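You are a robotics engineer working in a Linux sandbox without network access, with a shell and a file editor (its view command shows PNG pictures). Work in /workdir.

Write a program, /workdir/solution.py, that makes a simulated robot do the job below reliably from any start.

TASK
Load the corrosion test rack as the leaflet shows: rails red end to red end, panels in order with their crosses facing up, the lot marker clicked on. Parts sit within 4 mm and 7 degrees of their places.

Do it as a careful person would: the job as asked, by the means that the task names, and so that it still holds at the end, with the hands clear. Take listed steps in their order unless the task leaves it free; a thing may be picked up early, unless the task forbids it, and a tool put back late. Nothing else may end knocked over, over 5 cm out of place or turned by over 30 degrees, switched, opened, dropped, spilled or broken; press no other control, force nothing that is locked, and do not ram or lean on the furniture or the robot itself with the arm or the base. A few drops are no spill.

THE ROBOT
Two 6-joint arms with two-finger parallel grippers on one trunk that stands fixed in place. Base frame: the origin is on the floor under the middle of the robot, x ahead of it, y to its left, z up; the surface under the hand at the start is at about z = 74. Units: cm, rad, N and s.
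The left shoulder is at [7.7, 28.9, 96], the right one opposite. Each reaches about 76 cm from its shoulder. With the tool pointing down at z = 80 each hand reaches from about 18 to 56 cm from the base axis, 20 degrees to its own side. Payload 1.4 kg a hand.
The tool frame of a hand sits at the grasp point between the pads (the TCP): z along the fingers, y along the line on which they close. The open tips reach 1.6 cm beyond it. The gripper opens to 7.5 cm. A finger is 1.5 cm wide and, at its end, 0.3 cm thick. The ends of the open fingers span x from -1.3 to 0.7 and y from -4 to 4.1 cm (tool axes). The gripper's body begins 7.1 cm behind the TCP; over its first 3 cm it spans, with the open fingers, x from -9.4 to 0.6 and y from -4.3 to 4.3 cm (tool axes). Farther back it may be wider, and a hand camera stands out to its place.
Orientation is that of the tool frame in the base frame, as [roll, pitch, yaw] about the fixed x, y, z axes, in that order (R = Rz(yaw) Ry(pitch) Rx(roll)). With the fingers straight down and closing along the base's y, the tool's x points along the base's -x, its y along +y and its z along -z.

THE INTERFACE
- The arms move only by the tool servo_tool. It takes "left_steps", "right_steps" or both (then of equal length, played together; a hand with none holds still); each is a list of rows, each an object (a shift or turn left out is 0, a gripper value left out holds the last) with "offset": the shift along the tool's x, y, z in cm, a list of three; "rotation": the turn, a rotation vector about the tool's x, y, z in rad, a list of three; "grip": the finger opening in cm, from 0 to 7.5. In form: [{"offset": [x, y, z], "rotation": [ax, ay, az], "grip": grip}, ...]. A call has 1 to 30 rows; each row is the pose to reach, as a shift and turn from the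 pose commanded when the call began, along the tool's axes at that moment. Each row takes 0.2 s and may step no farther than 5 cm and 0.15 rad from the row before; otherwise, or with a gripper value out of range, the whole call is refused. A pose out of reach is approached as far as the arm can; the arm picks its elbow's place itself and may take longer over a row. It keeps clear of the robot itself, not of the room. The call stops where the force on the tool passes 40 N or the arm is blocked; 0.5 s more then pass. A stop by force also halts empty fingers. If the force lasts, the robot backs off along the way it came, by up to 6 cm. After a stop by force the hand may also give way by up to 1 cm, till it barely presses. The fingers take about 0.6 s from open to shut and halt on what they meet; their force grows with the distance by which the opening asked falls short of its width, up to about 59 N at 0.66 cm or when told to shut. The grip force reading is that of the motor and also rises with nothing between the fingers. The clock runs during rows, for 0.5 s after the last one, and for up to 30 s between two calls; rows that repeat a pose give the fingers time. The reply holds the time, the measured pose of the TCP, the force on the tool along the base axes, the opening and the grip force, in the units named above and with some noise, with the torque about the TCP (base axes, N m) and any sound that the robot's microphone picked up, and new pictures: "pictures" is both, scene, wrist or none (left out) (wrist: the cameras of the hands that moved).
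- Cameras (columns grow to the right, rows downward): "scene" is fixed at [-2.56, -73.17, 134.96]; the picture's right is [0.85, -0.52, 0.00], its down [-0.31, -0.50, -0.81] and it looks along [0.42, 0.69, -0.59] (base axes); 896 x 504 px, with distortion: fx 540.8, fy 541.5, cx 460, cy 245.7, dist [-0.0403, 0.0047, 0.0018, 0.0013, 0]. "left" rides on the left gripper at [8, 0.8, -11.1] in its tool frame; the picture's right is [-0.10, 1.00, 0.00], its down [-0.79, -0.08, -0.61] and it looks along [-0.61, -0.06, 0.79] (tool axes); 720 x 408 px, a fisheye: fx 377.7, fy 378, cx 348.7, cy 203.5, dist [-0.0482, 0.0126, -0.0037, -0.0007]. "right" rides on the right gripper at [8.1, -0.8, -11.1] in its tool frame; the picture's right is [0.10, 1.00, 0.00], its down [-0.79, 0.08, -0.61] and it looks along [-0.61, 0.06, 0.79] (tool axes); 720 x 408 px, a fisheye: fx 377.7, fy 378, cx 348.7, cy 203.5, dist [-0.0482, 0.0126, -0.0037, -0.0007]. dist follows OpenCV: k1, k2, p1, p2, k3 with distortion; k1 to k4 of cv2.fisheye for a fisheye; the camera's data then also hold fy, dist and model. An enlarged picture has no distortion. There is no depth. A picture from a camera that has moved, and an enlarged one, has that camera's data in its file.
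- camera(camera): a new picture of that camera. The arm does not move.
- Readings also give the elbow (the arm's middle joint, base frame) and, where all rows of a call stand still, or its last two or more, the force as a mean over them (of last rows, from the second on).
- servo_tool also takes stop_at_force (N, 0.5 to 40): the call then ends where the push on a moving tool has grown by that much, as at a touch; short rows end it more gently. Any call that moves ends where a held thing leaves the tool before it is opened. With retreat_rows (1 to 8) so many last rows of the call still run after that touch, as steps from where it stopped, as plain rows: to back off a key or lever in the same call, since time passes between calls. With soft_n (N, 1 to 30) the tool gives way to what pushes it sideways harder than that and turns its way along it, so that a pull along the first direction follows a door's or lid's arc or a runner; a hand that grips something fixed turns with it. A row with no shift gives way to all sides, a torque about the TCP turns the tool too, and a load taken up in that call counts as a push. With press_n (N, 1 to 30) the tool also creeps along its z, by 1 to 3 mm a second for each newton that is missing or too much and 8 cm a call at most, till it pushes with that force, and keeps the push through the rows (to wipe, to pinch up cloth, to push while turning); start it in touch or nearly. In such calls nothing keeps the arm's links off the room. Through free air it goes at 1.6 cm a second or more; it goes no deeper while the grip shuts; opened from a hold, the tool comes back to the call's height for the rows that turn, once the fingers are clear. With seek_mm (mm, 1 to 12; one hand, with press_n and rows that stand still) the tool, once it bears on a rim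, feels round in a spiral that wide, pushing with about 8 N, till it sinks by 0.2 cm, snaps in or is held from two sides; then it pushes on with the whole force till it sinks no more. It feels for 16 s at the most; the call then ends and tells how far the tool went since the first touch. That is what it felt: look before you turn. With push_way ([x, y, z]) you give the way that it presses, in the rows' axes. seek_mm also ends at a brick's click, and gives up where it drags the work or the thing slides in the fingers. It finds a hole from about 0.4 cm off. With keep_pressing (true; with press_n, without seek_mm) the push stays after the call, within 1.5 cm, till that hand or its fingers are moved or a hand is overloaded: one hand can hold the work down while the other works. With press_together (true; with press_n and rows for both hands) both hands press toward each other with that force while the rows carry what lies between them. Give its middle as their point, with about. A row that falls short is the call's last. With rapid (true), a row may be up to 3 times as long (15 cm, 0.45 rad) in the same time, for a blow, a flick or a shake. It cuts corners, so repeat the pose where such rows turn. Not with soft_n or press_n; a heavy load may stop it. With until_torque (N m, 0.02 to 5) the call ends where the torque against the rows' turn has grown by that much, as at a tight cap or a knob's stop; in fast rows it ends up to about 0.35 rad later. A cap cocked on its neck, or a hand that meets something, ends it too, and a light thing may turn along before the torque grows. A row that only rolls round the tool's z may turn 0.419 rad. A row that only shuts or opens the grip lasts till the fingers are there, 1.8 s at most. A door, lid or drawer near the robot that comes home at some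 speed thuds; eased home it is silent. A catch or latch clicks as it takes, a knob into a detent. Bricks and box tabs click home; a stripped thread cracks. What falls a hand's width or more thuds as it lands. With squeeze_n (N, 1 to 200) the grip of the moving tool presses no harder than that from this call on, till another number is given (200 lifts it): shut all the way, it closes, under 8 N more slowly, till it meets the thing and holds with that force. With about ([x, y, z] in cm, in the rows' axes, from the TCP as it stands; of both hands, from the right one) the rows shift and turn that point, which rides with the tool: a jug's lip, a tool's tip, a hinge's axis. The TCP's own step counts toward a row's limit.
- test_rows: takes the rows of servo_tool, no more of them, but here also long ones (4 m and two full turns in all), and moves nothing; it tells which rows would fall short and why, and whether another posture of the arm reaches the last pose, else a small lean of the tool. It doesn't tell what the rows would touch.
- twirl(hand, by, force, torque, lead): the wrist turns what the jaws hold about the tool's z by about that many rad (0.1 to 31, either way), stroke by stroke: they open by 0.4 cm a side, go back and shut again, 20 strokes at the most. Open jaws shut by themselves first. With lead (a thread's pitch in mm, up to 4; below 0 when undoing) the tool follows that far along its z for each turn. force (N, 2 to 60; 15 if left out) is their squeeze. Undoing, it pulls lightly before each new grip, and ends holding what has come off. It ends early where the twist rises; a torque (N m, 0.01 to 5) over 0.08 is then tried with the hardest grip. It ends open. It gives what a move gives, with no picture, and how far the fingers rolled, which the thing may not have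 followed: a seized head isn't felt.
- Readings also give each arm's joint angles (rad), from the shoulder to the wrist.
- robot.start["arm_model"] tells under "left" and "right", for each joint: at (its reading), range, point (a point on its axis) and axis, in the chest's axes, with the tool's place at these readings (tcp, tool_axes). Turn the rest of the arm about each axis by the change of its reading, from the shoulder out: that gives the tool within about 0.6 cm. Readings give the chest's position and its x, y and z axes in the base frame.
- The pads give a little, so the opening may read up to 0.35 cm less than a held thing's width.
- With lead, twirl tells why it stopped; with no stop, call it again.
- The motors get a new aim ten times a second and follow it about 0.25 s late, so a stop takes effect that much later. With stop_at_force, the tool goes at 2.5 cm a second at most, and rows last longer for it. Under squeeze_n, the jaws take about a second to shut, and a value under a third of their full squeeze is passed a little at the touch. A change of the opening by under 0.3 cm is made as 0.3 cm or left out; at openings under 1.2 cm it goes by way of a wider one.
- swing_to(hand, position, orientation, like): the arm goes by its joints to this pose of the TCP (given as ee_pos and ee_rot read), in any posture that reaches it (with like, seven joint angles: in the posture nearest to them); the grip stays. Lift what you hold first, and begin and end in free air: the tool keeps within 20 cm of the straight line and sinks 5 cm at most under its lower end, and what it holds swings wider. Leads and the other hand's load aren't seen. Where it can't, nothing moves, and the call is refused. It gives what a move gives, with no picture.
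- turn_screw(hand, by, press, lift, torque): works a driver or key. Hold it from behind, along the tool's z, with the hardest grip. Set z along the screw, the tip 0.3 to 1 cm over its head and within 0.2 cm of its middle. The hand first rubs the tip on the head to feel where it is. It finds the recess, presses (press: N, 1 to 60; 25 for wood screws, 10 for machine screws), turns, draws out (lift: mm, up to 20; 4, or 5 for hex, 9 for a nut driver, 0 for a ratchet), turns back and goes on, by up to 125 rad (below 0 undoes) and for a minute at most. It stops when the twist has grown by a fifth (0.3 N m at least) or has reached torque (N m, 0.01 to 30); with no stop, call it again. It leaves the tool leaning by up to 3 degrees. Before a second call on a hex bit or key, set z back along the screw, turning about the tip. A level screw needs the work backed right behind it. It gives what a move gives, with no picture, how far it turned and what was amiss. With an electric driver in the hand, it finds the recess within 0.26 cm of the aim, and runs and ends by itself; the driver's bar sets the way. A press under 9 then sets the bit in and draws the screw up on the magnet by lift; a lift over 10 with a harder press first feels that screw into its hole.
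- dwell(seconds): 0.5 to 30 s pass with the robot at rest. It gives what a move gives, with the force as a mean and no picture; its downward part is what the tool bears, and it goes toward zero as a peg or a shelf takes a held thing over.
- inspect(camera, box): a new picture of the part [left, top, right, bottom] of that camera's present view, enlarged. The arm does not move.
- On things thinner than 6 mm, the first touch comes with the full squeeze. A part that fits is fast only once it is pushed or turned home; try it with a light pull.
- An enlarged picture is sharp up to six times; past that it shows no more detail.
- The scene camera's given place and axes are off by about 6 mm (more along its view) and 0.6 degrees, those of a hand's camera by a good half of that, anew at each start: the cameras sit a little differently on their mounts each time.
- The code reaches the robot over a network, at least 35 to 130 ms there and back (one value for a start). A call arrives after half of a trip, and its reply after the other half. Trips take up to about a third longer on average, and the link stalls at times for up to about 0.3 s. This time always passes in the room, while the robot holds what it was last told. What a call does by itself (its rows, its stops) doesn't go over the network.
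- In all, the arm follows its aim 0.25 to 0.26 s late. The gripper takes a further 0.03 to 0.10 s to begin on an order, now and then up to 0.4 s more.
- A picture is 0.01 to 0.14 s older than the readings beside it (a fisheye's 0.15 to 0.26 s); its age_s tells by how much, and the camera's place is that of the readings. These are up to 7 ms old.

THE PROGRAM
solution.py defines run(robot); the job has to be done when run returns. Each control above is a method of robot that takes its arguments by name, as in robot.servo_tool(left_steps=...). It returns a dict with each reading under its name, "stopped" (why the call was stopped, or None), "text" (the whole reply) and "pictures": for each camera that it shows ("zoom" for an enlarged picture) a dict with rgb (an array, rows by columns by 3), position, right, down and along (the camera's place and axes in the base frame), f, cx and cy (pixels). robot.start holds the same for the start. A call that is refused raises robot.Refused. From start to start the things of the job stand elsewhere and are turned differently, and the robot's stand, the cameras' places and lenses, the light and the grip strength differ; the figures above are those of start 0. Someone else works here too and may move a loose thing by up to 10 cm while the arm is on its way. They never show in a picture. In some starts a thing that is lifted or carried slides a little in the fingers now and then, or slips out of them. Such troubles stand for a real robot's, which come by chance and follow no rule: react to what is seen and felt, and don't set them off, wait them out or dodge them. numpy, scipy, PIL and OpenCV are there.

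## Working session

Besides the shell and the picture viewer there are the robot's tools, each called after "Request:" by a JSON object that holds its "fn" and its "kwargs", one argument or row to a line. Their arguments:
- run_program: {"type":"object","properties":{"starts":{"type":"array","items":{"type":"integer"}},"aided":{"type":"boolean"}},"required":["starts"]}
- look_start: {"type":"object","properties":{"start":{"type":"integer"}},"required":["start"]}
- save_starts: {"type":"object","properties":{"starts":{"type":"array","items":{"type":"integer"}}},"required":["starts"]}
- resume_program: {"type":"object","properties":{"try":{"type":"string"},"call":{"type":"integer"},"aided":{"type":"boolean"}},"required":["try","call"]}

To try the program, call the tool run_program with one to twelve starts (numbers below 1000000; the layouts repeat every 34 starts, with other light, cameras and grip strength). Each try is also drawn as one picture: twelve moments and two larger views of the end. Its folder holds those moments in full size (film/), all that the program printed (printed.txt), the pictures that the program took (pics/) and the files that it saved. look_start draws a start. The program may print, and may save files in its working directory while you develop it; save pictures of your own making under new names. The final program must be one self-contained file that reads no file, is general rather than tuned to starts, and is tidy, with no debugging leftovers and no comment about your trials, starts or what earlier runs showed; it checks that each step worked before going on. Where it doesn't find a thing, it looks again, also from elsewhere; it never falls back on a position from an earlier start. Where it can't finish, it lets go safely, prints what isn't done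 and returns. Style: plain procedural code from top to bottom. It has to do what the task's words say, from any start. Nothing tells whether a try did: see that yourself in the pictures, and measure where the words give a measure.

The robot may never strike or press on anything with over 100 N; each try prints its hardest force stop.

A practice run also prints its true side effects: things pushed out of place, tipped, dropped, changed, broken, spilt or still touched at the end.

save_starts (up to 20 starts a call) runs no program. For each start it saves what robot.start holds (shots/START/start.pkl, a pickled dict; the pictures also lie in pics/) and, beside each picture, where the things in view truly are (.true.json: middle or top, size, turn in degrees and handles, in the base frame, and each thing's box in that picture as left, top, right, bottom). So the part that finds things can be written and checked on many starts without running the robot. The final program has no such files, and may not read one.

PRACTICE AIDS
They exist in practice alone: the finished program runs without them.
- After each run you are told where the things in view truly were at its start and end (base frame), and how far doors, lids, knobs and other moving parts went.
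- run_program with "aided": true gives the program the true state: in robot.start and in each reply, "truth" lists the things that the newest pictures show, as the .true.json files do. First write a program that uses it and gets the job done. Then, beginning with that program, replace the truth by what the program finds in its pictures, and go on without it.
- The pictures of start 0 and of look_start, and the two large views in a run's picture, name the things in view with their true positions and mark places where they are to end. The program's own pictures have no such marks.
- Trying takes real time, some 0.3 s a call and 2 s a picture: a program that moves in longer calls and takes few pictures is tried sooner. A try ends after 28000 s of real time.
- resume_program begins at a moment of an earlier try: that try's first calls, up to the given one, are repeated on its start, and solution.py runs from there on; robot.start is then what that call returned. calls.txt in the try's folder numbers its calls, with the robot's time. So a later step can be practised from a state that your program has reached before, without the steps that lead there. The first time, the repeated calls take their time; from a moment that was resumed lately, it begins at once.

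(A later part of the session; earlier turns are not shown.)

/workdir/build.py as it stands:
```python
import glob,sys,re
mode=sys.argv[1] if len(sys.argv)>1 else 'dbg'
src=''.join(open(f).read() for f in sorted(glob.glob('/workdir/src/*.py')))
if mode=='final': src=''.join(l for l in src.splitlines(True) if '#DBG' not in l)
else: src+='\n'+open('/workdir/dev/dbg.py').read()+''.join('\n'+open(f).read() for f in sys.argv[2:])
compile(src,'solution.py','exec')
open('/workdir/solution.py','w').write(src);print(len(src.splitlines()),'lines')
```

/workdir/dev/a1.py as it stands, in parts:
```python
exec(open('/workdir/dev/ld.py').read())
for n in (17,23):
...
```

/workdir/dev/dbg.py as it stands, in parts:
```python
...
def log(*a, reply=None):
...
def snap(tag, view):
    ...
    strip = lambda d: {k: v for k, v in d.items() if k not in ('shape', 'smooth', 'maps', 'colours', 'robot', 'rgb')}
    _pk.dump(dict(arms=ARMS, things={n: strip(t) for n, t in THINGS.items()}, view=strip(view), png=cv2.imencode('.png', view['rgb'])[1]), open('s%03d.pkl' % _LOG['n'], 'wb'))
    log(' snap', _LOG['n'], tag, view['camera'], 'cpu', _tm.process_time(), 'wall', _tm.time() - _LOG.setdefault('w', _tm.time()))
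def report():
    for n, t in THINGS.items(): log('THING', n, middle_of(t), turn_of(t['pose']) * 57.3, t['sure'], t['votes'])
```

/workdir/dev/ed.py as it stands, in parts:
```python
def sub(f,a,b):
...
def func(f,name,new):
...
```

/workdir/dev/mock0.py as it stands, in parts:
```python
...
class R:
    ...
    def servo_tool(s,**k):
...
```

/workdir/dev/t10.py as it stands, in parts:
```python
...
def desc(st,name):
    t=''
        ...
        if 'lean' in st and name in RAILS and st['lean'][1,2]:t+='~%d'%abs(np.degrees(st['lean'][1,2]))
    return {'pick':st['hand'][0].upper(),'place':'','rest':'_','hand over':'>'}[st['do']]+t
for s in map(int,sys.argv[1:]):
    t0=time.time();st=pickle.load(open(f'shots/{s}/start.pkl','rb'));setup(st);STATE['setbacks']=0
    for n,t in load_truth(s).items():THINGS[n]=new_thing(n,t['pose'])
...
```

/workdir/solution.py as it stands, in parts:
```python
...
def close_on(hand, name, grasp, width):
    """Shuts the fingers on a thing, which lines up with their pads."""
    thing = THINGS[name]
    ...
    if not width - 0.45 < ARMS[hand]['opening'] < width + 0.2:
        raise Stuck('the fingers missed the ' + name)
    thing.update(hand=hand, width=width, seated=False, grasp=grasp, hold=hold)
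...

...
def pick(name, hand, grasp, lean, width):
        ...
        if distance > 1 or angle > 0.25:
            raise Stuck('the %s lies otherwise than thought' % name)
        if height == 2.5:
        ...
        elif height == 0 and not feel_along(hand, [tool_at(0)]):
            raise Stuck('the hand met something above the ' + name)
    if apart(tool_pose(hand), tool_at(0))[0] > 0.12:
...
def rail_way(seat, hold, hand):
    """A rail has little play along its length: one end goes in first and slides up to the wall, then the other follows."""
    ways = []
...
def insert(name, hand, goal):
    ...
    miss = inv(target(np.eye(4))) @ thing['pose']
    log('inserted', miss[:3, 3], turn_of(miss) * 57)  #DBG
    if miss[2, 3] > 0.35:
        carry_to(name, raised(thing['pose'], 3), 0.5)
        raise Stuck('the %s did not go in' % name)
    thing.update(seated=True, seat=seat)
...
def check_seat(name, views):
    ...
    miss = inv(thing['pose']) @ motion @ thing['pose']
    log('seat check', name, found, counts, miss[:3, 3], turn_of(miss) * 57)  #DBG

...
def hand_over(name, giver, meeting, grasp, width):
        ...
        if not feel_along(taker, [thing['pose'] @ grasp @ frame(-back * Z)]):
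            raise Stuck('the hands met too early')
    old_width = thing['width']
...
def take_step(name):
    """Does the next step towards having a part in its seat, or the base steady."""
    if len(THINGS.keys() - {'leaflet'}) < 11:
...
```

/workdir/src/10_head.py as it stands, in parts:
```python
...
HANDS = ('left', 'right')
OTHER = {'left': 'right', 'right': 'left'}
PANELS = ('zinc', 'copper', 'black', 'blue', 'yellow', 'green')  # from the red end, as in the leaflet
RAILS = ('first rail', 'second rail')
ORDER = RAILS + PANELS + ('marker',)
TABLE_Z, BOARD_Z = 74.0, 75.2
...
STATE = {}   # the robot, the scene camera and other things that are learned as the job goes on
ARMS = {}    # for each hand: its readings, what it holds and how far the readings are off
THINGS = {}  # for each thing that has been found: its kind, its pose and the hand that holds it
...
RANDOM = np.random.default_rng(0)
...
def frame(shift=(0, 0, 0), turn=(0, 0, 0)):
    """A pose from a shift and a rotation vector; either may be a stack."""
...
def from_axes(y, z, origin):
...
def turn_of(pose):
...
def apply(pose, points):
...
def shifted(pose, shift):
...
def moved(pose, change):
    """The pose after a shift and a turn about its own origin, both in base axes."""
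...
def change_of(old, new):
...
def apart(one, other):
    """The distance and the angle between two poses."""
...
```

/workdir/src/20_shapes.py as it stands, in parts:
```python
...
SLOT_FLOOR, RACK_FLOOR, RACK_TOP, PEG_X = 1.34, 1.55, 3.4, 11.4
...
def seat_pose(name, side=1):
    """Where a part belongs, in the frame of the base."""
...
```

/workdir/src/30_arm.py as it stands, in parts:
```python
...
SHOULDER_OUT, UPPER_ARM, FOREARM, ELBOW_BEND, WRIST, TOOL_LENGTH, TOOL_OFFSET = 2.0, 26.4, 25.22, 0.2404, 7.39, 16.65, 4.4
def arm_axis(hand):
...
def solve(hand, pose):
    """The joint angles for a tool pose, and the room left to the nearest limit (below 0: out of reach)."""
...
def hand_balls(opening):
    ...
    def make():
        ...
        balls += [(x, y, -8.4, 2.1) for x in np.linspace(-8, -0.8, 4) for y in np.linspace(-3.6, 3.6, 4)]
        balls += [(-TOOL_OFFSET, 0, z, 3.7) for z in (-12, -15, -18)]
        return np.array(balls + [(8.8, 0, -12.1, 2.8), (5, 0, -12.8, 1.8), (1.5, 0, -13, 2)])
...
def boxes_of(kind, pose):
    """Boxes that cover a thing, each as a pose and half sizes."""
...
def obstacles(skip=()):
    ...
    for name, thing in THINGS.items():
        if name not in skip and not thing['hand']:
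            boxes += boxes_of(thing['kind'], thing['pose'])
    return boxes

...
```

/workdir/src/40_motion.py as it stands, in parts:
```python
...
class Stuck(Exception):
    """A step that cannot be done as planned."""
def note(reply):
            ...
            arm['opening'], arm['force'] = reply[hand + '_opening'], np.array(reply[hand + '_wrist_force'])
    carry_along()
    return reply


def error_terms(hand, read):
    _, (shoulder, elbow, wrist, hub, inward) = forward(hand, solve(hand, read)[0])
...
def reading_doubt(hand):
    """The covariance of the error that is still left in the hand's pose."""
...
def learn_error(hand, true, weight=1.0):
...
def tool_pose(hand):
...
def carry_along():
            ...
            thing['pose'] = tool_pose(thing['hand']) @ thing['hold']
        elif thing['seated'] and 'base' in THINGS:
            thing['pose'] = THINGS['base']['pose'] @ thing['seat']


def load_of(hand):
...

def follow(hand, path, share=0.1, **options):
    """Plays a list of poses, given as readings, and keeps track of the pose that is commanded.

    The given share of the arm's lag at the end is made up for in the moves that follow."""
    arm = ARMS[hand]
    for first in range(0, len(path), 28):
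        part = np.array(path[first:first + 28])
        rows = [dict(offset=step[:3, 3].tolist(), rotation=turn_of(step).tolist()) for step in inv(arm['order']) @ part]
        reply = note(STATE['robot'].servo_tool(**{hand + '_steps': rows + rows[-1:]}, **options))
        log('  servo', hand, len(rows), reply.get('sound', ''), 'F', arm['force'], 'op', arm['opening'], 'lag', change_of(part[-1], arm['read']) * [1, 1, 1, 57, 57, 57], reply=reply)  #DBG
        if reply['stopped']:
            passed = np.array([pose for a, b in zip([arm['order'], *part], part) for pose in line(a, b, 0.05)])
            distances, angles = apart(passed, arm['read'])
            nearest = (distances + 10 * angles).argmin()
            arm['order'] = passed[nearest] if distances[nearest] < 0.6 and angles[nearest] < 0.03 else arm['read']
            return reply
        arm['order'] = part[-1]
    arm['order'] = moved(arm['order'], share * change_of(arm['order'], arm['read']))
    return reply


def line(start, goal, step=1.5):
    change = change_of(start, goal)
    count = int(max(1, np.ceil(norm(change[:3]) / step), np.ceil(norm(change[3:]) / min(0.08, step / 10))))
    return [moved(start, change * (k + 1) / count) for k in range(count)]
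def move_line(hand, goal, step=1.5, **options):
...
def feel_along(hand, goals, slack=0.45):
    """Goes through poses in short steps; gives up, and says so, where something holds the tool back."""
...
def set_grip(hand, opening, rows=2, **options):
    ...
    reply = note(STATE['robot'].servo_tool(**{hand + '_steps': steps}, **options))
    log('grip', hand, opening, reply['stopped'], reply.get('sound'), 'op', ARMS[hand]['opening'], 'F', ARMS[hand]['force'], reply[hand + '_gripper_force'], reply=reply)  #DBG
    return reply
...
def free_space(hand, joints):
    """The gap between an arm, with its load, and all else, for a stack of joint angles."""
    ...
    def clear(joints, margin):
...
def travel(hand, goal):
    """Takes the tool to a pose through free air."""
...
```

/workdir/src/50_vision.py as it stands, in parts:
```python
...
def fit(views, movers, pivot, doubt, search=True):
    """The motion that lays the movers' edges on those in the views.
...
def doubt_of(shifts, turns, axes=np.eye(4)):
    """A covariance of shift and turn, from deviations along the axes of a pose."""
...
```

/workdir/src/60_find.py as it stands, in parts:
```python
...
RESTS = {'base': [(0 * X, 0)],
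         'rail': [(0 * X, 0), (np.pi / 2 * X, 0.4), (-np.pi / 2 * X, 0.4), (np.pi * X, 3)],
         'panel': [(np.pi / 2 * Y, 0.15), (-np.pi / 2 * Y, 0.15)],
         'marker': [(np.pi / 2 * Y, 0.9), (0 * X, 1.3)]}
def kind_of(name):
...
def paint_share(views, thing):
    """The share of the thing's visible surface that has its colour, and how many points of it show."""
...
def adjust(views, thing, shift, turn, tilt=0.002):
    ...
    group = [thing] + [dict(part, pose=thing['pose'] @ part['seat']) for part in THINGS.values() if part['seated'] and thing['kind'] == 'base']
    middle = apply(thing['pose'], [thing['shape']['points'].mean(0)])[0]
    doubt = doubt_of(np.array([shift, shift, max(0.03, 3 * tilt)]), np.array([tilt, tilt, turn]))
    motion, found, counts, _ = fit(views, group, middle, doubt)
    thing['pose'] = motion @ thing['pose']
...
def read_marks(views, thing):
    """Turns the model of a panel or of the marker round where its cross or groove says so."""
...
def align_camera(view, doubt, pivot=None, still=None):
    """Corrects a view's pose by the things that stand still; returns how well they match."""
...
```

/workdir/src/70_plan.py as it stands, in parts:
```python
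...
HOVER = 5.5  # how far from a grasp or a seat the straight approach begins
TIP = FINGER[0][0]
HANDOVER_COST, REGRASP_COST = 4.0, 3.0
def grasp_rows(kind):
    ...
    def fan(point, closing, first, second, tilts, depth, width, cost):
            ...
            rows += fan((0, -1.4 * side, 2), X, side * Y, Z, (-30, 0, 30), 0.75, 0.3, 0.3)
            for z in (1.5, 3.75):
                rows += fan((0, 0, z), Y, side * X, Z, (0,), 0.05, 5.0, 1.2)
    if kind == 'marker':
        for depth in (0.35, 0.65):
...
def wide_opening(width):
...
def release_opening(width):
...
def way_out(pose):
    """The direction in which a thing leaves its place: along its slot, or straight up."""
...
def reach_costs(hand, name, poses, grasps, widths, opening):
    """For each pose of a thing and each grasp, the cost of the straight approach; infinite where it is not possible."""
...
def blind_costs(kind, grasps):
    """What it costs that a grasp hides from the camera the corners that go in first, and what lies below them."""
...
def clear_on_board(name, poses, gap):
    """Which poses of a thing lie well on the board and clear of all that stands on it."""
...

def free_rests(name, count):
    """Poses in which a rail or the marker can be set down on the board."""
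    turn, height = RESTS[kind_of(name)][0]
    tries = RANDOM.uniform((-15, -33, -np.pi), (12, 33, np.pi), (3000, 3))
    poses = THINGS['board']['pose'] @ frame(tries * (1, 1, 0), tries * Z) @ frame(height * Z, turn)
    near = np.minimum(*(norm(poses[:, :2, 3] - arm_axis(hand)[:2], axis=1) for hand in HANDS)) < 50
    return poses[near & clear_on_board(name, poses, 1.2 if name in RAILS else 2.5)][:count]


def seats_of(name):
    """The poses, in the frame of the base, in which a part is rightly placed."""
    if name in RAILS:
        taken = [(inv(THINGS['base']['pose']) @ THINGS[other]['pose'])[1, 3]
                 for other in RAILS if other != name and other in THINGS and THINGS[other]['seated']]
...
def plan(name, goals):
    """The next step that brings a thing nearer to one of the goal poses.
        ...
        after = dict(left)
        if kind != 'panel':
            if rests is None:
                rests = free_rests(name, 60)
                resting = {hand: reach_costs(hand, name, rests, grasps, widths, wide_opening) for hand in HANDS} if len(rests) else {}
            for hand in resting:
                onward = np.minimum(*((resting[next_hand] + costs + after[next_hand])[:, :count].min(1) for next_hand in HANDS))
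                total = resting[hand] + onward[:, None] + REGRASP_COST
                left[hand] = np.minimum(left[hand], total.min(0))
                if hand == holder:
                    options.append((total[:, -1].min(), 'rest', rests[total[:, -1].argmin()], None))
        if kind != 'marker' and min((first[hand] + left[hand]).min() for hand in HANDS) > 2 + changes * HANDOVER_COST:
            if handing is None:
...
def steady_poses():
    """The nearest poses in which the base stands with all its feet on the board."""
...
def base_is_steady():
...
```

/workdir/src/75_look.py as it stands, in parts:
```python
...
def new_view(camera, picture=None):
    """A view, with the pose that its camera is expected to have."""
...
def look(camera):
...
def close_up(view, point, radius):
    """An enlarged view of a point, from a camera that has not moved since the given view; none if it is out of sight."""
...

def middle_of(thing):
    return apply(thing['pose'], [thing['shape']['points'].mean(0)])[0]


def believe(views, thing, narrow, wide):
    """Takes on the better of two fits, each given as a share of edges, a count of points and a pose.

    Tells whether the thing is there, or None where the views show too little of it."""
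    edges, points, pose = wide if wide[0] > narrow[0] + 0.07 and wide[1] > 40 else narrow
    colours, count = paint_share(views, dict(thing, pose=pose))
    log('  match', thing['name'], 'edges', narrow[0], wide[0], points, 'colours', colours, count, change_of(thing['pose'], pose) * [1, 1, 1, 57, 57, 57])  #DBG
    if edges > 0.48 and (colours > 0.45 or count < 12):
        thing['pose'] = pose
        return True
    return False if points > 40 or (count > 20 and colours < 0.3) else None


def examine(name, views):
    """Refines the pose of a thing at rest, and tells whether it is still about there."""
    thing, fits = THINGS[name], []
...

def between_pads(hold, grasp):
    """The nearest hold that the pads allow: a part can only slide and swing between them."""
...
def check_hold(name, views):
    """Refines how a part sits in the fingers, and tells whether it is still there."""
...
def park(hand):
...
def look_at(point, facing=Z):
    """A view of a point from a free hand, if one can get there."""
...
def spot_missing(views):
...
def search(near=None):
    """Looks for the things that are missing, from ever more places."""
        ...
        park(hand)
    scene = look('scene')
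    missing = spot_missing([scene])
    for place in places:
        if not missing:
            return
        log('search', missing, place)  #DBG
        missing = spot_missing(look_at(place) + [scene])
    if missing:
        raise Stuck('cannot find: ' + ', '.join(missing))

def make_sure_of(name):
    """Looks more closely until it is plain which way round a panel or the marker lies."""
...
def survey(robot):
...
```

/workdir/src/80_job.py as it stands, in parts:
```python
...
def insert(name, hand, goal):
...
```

```bash
cd /workdir; cat > dev/p1.py <<'E'
import sys; sys.path.insert(0,'/workdir/dev')
from ed import *
sub('30',"        balls += [(-TOOL_OFFSET, 0, z, 3.7)","        balls += [(-8.6, y, -7, 1.6) for y in np.linspace(-3.6, 3.6, 6)]\n        balls += [(-TOOL_OFFSET, 0, z, 3.7)")
sub('30',"""        if name not in skip and not thing['hand']:
            boxes += boxes_of(thing['kind'], thing['pose'])
    return boxes""","""        if name not in skip and not thing['hand']:
            boxes += boxes_of(thing['kind'], thing['pose'])
    return boxes + STATE.get('last seen', [])""")
sub('40',"""    carry_along()
    return reply


def error_terms""","""    STATE['clicked'] = STATE.get('clicked') or any(word in str(reply.get('heard')) for word in ('snap', 'click'))
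    carry_along()
    return reply


def error_terms""")
sub('40',"""        elif thing['seated'] and 'base' in THINGS:
            thing['pose'] = THINGS['base']['pose'] @ thing['seat']
""","""        elif thing['seated']:
            thing['pose'] = THINGS['base']['pose'] @ thing['seat'] if 'base' in THINGS else np.eye(4)
""")
sub('40',"""def follow(hand""","""def middle_of(thing):
    return apply(thing['pose'], [thing['shape']['points'].mean(0)])[0]


def lose(name):
    \"\"\"Forgets a thing that is not where it should be; the search for it begins there.\"\"\"
    lost = THINGS.pop(name)
    STATE['lost at'] = middle_of(lost) * (1, 1, 0) + BOARD_Z * Z
    group = [lost] + [thing for thing in THINGS.values() if thing['seated'] and name == 'base']
    STATE['last seen'] = [box for thing in group if not thing['hand'] for box in boxes_of(thing['kind'], thing['pose'])]
    carry_along()
    raise Stuck('the %s is not where it was' % name)


def grips(hand, width):
    return max(width - 0.45, 0.1) < ARMS[hand]['opening'] < width + 0.25


def follow(hand""")
func('75','middle_of','')
func('40','follow','''
def follow(hand, path, share=0.1, **options):
    """Plays a list of poses, given as readings, and keeps track of the pose that is commanded.

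    The given share of the arm's lag at the end is made up for in the moves that follow."""
    arm, load = ARMS[hand], load_of(hand)
    for first in range(0, len(path), 28):
        part = np.array(path[first:first + 28])
        rows = [dict(offset=step[:3, 3].tolist(), rotation=turn_of(step).tolist()) for step in inv(arm['order']) @ part]
        reply = note(STATE['robot'].servo_tool(**{hand + '_steps': rows + rows[-1:]}, **options))
        log('  servo', hand, len(rows), 'F', arm['force'], 'op', arm['opening'], 'lag', change_of(part[-1], arm['read']) * [1, 1, 1, 57, 57, 57], reply=reply)  #DBG
        if reply['stopped']:
            passed = np.array([pose for a, b in zip([arm['order'], *part], part) for pose in line(a, b, 0.05)])
            distances, angles = apart(passed, arm['read'])
            nearest = (distances + 10 * angles).argmin()
            arm['order'] = passed[nearest] if distances[nearest] < 0.6 and angles[nearest] < 0.03 else arm['read']
        else:
            arm['order'] = moved(part[-1], share * (first + 28 >= len(path)) * change_of(part[-1], arm['read']))
        if load and arm['opening'] < max(THINGS[load]['width'] - 0.45, 0.1):
            lose(load)
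        if reply['stopped']:
            break
    return reply
''')
sub('40',"reply['stopped'], reply.get('sound'), ","reply['stopped'], ")
sub('40','''def grips(hand, width):
    return max(width - 0.45, 0.1) < ARMS[hand]['opening'] < width + 0.25
''','''def is_empty(hand, width):
    return ARMS[hand]['opening'] < max(width - 0.45, 0.1)
''')
sub('40',"if load and arm['opening'] < max(THINGS[load]['width'] - 0.45, 0.1):","if load and is_empty(hand, THINGS[load]['width']):")
sub('60',"    middle = apply(thing['pose'], [thing['shape']['points'].mean(0)])[0]\n","")
sub('60',"fit(views, group, middle, doubt)","fit(views, group, middle_of(thing), doubt)")
# planner
sub('70',"""            for z in (1.5, 3.75):
                rows += fan((0, 0, z), Y, side * X, Z, (0,), 0.05, 5.0, 1.2)
""","""            rows += fan((0, 0, 3.75), Y, side * X, Z, (0,), 0.05, 5.0, 1.2)
            for z, way in ((6.4, -Z), (1.1, Z)):
                for tilt in (0, 20, 35, 50):
                    rows += fan((0, 0, z), Y, side * X, way, (tilt,), 0.05 - 0.6 * np.tan(np.radians(tilt)), 5.0, 1.2)
""")
func('70','free_rests','''
def free_rests(name, count):
    """Poses in which a part can be put down for a new grip: a panel in an empty slot, other parts on the board."""
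    if name in PANELS:
        flips = (frame(turn=np.pi * Z), frame(7.5 * Z, np.pi * X), frame(7.5 * Z, np.pi * Y))
        slots = [other for other in PANELS[PANELS.index(name):] if all(THINGS[rail]['seated'] for rail in RAILS)]
        return np.array([THINGS['base']['pose'] @ seat_pose(slot) @ flip for slot in slots for flip in flips])
    turn, height = RESTS[kind_of(name)][0]
    tries = RANDOM.uniform((-15, -33, -np.pi), (12, 33, np.pi), (3000, 3))
    poses = THINGS['board']['pose'] @ frame(tries * (1, 1, 0), tries * Z) @ frame(height * Z, turn)
    near = np.minimum(*(norm(poses[:, :2, 3] - arm_axis(hand)[:2], axis=1) for hand in HANDS)) < 50
    return poses[near & clear_on_board(name, poses, 1.2 if name in RAILS else 2.5)][:count]
''')
E
python3 dev/p1.py; grep -n "def way_out" -A4 src/70_plan.py
```

```text
58:def way_out(pose):
59-    """The direction in which a thing leaves its place: along its slot, or straight up."""
60-    return np.where(pose[..., 2:3, 2] > 0.7, pose[..., :3, 2], Z)
61-
62-
```

```bash
cd /workdir; cat > dev/p2.py <<'E'
import sys; sys.path.insert(0,'/workdir/dev')
from ed import *
sub('70',"""        flips = (frame(turn=np.pi * Z), frame(7.5 * Z, np.pi * X), frame(7.5 * Z, np.pi * Y))
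        slots = [other for other in PANELS[PANELS.index(name):] if all(THINGS[rail]['seated'] for rail in RAILS)]
        return np.array([THINGS['base']['pose'] @ seat_pose(slot) @ flip for slot in slots for flip in flips])
""","""        slots = [seat_pose(other) for other in PANELS[PANELS.index(name):] if other == name or not THINGS[other]['seated']]
        return THINGS['base']['pose'] @ np.array([slot @ frame(turn=turn * Z) for slot in slots for turn in (0, np.pi)])
""")
sub('70',"""        if kind != 'panel':
            if rests is None:
                rests = free_rests(name, 60)
                resting = {hand: reach_costs(hand, name, rests, grasps, widths, wide_opening) for hand in HANDS} if len(rests) else {}
            for hand in resting:
                onward = np.minimum(*((resting[next_hand] + costs + after[next_hand])[:, :count].min(1) for next_hand in HANDS))
                total = resting[hand] + onward[:, None] + REGRASP_COST
                left[hand] = np.minimum(left[hand], total.min(0))
                if hand == holder:
                    options.append((total[:, -1].min(), 'rest', rests[total[:, -1].argmin()], None))
""","""        if rests is None:
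            rests = free_rests(name, 60)
            resting = {hand: reach_costs(hand, name, rests, grasps, widths, wide_opening) for hand in HANDS} if len(rests) else {}
        for hand in resting:
            onward = np.minimum(*((resting[next_hand] + costs + after[next_hand])[:, :count].min(1) for next_hand in HANDS))
            total = resting[hand] + onward[:, None] + REGRASP_COST + (kind == 'panel') * blind_costs(kind, grasps)
            left[hand] = np.minimum(left[hand], total.min(0))
            if hand == holder:
                options.append((total[:, -1].min(), 'rest', rests[total[:, -1].argmin()], None))
""")
sub('75',"""def between_pads(""","""def notice_changes(view):
    \"\"\"Checks that the loose things in a view are still where they were.\"\"\"
    for name, thing in list(THINGS.items()):
        if view['located'] and name not in ('board', 'leaflet') and not thing['hand']:
            colours, count = paint_share([view], thing)
            if count > 25 and colours < 0.3 and examine(name, [view]) is False:
                lose(name)


def between_pads(""")
sub('75',"""    scene = look('scene')
    missing = spot_missing([scene])
    for place in places:
        if not missing:
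            return
        log('search', missing, place)  #DBG
        missing = spot_missing(look_at(place) + [scene])
    if missing:
""","""    scene = look('scene')
    missing = spot_missing([scene])
    for place in places:
        if missing:
            log('search', missing, place)  #DBG
            missing = spot_missing(look_at(place) + [scene])
    STATE['last seen'] = []
    if missing:
""")
E
python3 dev/p2.py
cat > src/80_job.py <<'E'


# ---------------------------------------------------------------- handling the parts

ENTRY = {'rail': RACK_TOP - RACK_FLOOR, 'panel': 1.72, 'marker': 1.0}  # how deep a part goes in
MAX_SETBACKS = 7  # for each part


def raised(pose, height):
    return shifted(pose, height * way_out(pose))


def carry_to(name, pose, step=1.5, **options):
    return move_line(THINGS[name]['hand'], pose @ inv(THINGS[name]['hold']), step, **options)


def close_on(hand, name, grasp, width):
    """Shuts the fingers on a thing, which lines up with their pads."""
    thing = THINGS[name]
    hold = between_pads(inv(tool_pose(hand)) @ thing['pose'], grasp)
    log('closing', name, change_of(np.eye(4), inv(tool_pose(hand)) @ thing['pose'] @ grasp) * [1, 1, 1, 57, 57, 57])  #DBG
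    set_grip(hand, 0, 6)
    if is_empty(hand, width) or ARMS[hand]['opening'] > width + 0.25:
        set_grip(hand, wide_opening(width), 4)
        raise Stuck('the fingers missed the ' + name)
    thing.update(hand=hand, width=width, seated=False, grasp=grasp, hold=hold)
    carry_along()


def let_go(hand, way):
    name = load_of(hand)
    set_grip(hand, release_opening(THINGS[name]['width']), 4)
    THINGS[name]['hand'] = None
    for height in (2.5, HOVER - 2.5):
        move_line(hand, shifted(tool_pose(hand), height * way), 0.8)


def pick(name, hand, grasp, lean, width):
    thing = THINGS[name]
    planned = thing['pose']
    lowest = -0.12 if thing['kind'] == 'panel' and abs(planned[2, 0]) > 0.9 else 0

    def tool_at(height):
        return shifted(thing['pose'] @ lean @ grasp, height * way_out(planned))

    set_grip(hand, wide_opening(width))
    travel(hand, tool_at(HOVER))
    for stage in range(3):
        view = look(hand)
        there = examine(name, [view])
        if stage < 2 and there is False:
            lose(name)
        if stage == 0:
            notice_changes(view)
            read_marks([view], thing)
        distance, angle = apart(planned, thing['pose'])
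        if distance > 1 or angle > 0.25:
            raise Stuck('the %s lies otherwise than thought' % name)
        if stage == 0:
            move_line(hand, tool_at(2.5), 0.7, share=0.4)
        elif stage == 1 and not feel_along(hand, [tool_at(0)]):
            raise Stuck('the hand met something above the ' + name)
    if apart(tool_pose(hand), tool_at(lowest))[0] > 0.11:
        move_line(hand, tool_at(lowest))
    close_on(hand, name, lean @ grasp if thing['kind'] == 'marker' else grasp, width)
    move_line(hand, shifted(tool_pose(hand), HOVER * way_out(planned)), 0.6)
    if check_hold(name, [look(hand)]) is False:
        raise Stuck('cannot see how the %s sits in the fingers' % name)


def rail_way(seat, hold, hand):
    """A rail has little play along its length: one end goes in first and slides up to the wall, then the other follows."""
    ways = []
    for end in (1, -1):
        corner = frame((10 * end, 0, 0.6))
        tilted = [frame((x * end, 0, z)) @ corner @ frame(turn=tilt * end * Y) @ inv(corner) for x, z, tilt in
                  ((-0.3, 2.25, 0.06), (-0.3, 1.25, 0.06), (0.27, 1.25, 0.06), (0.25, 1.25, 0), (0.2, 1.0, 0), (0.03, 0.7, 0), (0, -0.05, 0))]
        ways.append(np.array(tilted))
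    return max(ways, key=lambda way: solve(hand, seat @ way @ inv(hold))[1].min())


def insert(name, hand, goal, final):
    """Lines a held part up over a place on the base, by eye, and lowers it in by feel."""
    thing = THINGS[name]
    kind, seat, planned = thing['kind'], inv(THINGS['base']['pose']) @ goal, goal @ inv(thing['hold'])
    way = rail_way(goal, thing['hold'], hand) if kind == 'rail' else frame(np.outer([ENTRY[kind] + 0.4, -0.05], Z))
    edge = thing['shape']['points'][thing['shape']['points'][:, 2] < thing['shape']['points'][:, 2].min() + 0.01]

    def target(offset=np.eye(4)):
        return THINGS['base']['pose'] @ seat @ offset

    travel(hand, raised(goal, HOVER) @ inv(thing['hold']))
    for stage in range(6):
        views = [look(hand)] + (close_up(STATE['scene'], middle_of(thing) - 2 * Z, 11) if stage == 1 else [])
        check_hold(name, views)
        if examine('base', views) is False:
            lose('base')
        if stage == 0:
            notice_changes(views[0])
        distance, angle = apart(planned, target() @ inv(thing['hold']))
        if distance > 0.8 or angle > 0.1:
            raise Stuck('the %s or the base has shifted' % name)
        miss = inv(target(way[0])) @ thing['pose']
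        error = norm((apply(miss, edge) - edge)[:, :2], axis=1).max()
        log('stage', stage, miss[:3, 3], turn_of(miss) * 57, 'error', error)  #DBG
        if stage >= 2 and error < 0.07 + 0.02 * (stage - 2):
            break
        for height in (1.2,) if stage == 0 else (0.7, 0.35, 0):
            carry_to(name, raised(target(way[0]), height), 0.7, share=0.4)
    STATE['clicked'] = False
    feel_along(hand, [target(offset) @ inv(thing['hold']) for offset in way[1:]])
    views = [look(hand)]
    check_hold(name, views)
    examine('base', views)
    miss = inv(target()) @ thing['pose']
    log('inserted', miss[:3, 3], turn_of(miss) * 57)  #DBG
    if miss[2, 3] > 0.35:
        carry_to(name, raised(thing['pose'], 3), 0.5)
        raise Stuck('the %s did not go in' % name)
    thing.update(seated=final, seat=seat, pose=target())
    let_go(hand, way_out(goal))
    if final:
        check_seat(name, [look(hand)])


def check_seat(name, views):
    """Checks that a part sits in its place; if not, it counts as loose again. Tells whether the views showed it."""
    thing, fits = THINGS[name], []
    examine('base', views)
    for shift, turn in ((0.12, 0.01 if name in RAILS else 0.03), (0.5, 0.04 if name in RAILS else 0.12)):
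        motion, found, counts, _ = fit(views, [thing], middle_of(thing), doubt_of(shift, turn))
        fits.append((found[0] * min(1, counts[0] / 15), counts[0], motion @ thing['pose']))
    seen = dict(thing)
    there = believe(views, seen, *fits)
    lean = norm(np.cross(seen['pose'][:3, 2], thing['pose'][:3, 2]))
    log('seat check', name, there, middle_of(seen) - middle_of(thing), lean * 57)  #DBG
    if there is False:
        lose(name)
    if norm(middle_of(seen) - middle_of(thing)) > 0.45 or lean > 0.12:
        thing.update(seated=False, pose=seen['pose'])
        raise Stuck('the %s does not sit right' % name)
    return there


def click_marker():
    """Pushes the marker home with shut fingertips, a little harder each time, until it is heard to click."""
    marker = THINGS['marker']
    pushes = np.array([from_axes(Y, np.sin(t) * X - np.cos(t) * Z, (1.3 + 0.3 * np.abs(np.sin(t))) * Z) @ frame(-TIP * Z)
                       for t in np.radians(np.arange(-45, 46, 15))])
    poses = THINGS['base']['pose'] @ seats_of('marker')
    costs = np.array([reach_costs(hand, 'marker', poses, pushes, np.zeros(len(pushes)), float) for hand in HANDS])
    costs += 4 * pushes[:, 0, 2] ** 2 + RANDOM.uniform(0, 0.02 + 0.2 * STATE['setbacks'], costs.shape)
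    if not np.isfinite(costs.min()):
        raise Stuck('no hand can press on the marker')
    side, turn, tilt = np.unravel_index(costs.argmin(), costs.shape)
    hand, push = HANDS[side], inv(marker['pose']) @ poses[turn] @ pushes[tilt]
    log('STEP press', hand, tilt, costs.min())  #DBG
    park(OTHER[hand])
    set_grip(hand, 0, 4)
    travel(hand, shifted(marker['pose'] @ push, 4 * Z))
    for height in (1.0, 0.3):
        check_seat('marker', [look(hand)])
        move_line(hand, shifted(marker['pose'] @ push, height * Z), 0.5, share=0.4)
    resting = ARMS[hand]['force'][2]
    for depth in np.arange(0.3, 5, 0.3):
        drift = (tool_pose(hand) - marker['pose'] @ push)[:3, 3] * (1, 1, 0)
        ARMS[hand]['order'] = shifted(ARMS[hand]['order'], -0.5 * drift - (0.3 + 0.3 * (depth < 0.4)) * Z)
        stopped = follow_order(hand)
        if STATE['clicked'] or stopped or ARMS[hand]['force'][2] - resting > 35:
            break
    move_line(hand, shifted(marker['pose'] @ push, 0.5 * Z), 0.3, share=0)
    move_line(hand, shifted(marker['pose'] @ push, HOVER * Z), 0.8)
    check_seat('marker', [look(hand)])
    if not STATE['clicked']:
        raise Stuck('the marker did not click')


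def set_down(name, hand, goal):
    thing = THINGS[name]
    travel(hand, raised(goal, HOVER if name != 'base' else 2) @ inv(thing['hold']))
    for height in (1.0, -0.05):
        view = look(hand)
        check_hold(name, [view])
        notice_changes(view)
        carry_to(name, raised(goal, height), 0.4, share=0.3 * (height > 0))
    let_go(hand, Z)
    thing['pose'] = goal
    if examine(name, [look(hand)]) is False:
        lose(name)


def hand_over(name, giver, meeting, grasp, width):
    thing, taker = THINGS[name], OTHER[giver]
    travel(giver, meeting @ inv(thing['hold']))
    check_hold(name, [look(giver)])
    set_grip(taker, wide_opening(width))
    travel(taker, thing['pose'] @ grasp @ frame(-HOVER * Z))
    for back in (2.5, 0, 0):
        view = new_view(taker)
        held = [thing] + [body for body in view['robot'] if body['name'] == giver + ' fingers']
        match = align_camera(view, 2 * reading_doubt(taker), tool_pose(taker)[:3, 3], held)
        log(' meet', match, change_of(tool_pose(taker), view['pose'] @ inv(ARMS[taker]['mount'])) * [1, 1, 1, 57, 57, 57])  #DBG
        snap('meet', view)  #DBG
        if match > 0.3:
            learn_error(taker, view['pose'] @ inv(ARMS[taker]['mount']), 0)
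        if not feel_along(taker, [thing['pose'] @ grasp @ frame(-back * Z)]):
            raise Stuck('the hands met too early')
    old_width = thing['width']
    close_on(taker, name, grasp, width)
    set_grip(giver, wide_opening(old_width), 4)
    move_line(giver, tool_pose(giver) @ frame(-HOVER * Z), 0.8)
    park(giver)
    check_hold(name, [look(taker)])


# ---------------------------------------------------------------- the job

def is_done(name):
    return name in THINGS and THINGS[name]['seated'] and (name != 'marker' or STATE['clicked'])


def take_step(name):
    """Does the next step towards having a part in its seat, or the base steady."""
    if any(other not in THINGS for other in ('base',) + RAILS + PANELS + ('marker',)):
        search(STATE.get('lost at'))
    if THINGS[name]['seated']:
        return click_marker()
    name = load_of('left') or load_of('right') or (name if base_is_steady() else 'base')
    make_sure_of(name)
    step = plan(name, steady_poses() if name == 'base' else THINGS['base']['pose'] @ seats_of(name))
    log('STEP', name, step['do'], step['hand'], step['cost'], step.get('width'), step['grasp'][:3, 2:].T.ravel() if 'grasp' in step else '')  #DBG
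    park(OTHER[step['hand']])
    if step['do'] == 'pick':
        pick(name, step['hand'], step['grasp'], step['lean'], step['width'])
    elif step['do'] == 'hand over':
        hand_over(name, step['hand'], step['goal'], step['grasp'], step['width'])
    elif name == 'base' or (step['do'] == 'rest' and name not in PANELS):
        set_down(name, step['hand'], step['goal'])
    else:
        insert(name, step['hand'], step['goal'], step['do'] == 'place')


def back_off():
    """After a setback: hands that are close to something rise clear."""
    for hand in HANDS:
        if free_space(hand, solve(hand, tool_pose(hand))[0][None])[0] < 1.5:
            move_line(hand, shifted(tool_pose(hand), 4 * Z), 0.7, stop_at_force=25)


def check_rack():
    """With the hands clear, looks whether every part is still in its place."""
    for hand in HANDS:
        park(hand)
    views = close_up(look('scene'), middle_of(THINGS['base']) + 3 * Z, 15)
    for name in ORDER:
        if views:
            check_seat(name, views)


def load_rack():
    """Works through the parts in their order; after a setback it backs off, looks and plans anew."""
    setbacks, setback = dict.fromkeys(ORDER + (None,), 0), None
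    while True:
        name = next((name for name in ORDER if not is_done(name)), None)
        STATE['setbacks'] = setbacks[name]
        try:
            if setback:
                back_off()
            setback = None
            if name is None:
                return check_rack()
            take_step(name)
        except Stuck as reason:
            log('SETBACK', reason)  #DBG
            print('setback', name, reason)  #DBG
            setback = reason
            setbacks[name] += 1
            if setbacks[name] > MAX_SETBACKS:
                raise


def run(robot):
    try:
        survey(robot)
        report()  #DBG
        load_rack()
    except Stuck as reason:
        print('Stopped because %s. Not done: %s.' % (reason, ', '.join(name for name in ORDER if not is_done(name))))
    report()  #DBG
E
python3 - <<'E'
import sys; sys.path.insert(0,'/workdir/dev')
from ed import *
sub('80',"""    for depth in np.arange(0.3, 5, 0.3):
        drift = (tool_pose(hand) - marker['pose'] @ push)[:3, 3] * (1, 1, 0)
        ARMS[hand]['order'] = shifted(ARMS[hand]['order'], -0.5 * drift - (0.3 + 0.3 * (depth < 0.4)) * Z)
        stopped = follow_order(hand)
""","""    for step in [0.6] + [0.3] * 15:
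        drift = (tool_pose(hand) - marker['pose'] @ push)[:3, 3] * (1, 1, 0)
        stopped = follow(hand, line(ARMS[hand]['order'], shifted(ARMS[hand]['order'], -0.5 * drift - step * Z), 0.15), 0)['stopped']
""")
s=open('/workdir/dev/dbg.py').read()
s=s.replace("_pk.dump(dict(arms=ARMS,","_pk.dump(dict(arms=ARMS, state={k: (strip(v) if k == 'scene' else v) for k, v in STATE.items() if k != 'robot'},")
open('/workdir/dev/dbg.py','w').write(s)
E
python3 build.py dbg; timeout 550 python3 dev/t10.py 0 3 4 18 20 21 24 29 30
```

```text
1890 lines
0 Rf0 !!! Rf30 Rf45 Rf30 Lf30 Rf15 Lf30 R62 6s
3 Rf15~5 Rf0~11 Rf0 Lf60 Re30_Re15 Rf60 Rf15 Rf30 R38 3s
4 Rf0 Rf0 Rf30 Rf30 Rf15 Lf30 Rf0 Lf30 R62 1s
18 L15base1.7 Lf0_Lf0 Lf15 Lf60>f45 Lf45_Rf30 Le40 Le15_Rf30 Re45>f120>f30 Le15 !!! 3s
20 R15base1.0 Rf0 Rf15~11 Rf0 Lf60 Re15_Re15 Le30 Rf0 Rf30 R62_R46 2s
21 Rf0 Rf0~11 Rf45 Le40_Rf45 Re30_Rf30 Lf45 Rf30 Lf45 R90_R54 2s
24 R15base2.2 Rf0 Lf15~11 Re70 Lf15!!! !!! Re45 Rf60 Re15 R135_L62 2s
29 Rf0 Rt90~11>f45 Rf30 Lf0 Rf30 Lf15 Rf15 Lf15 R46 3s
30 Rf0 Rf15~5 Rf15 !!! Re15 Rf60 Rf15 Rf30 R62 1s
```

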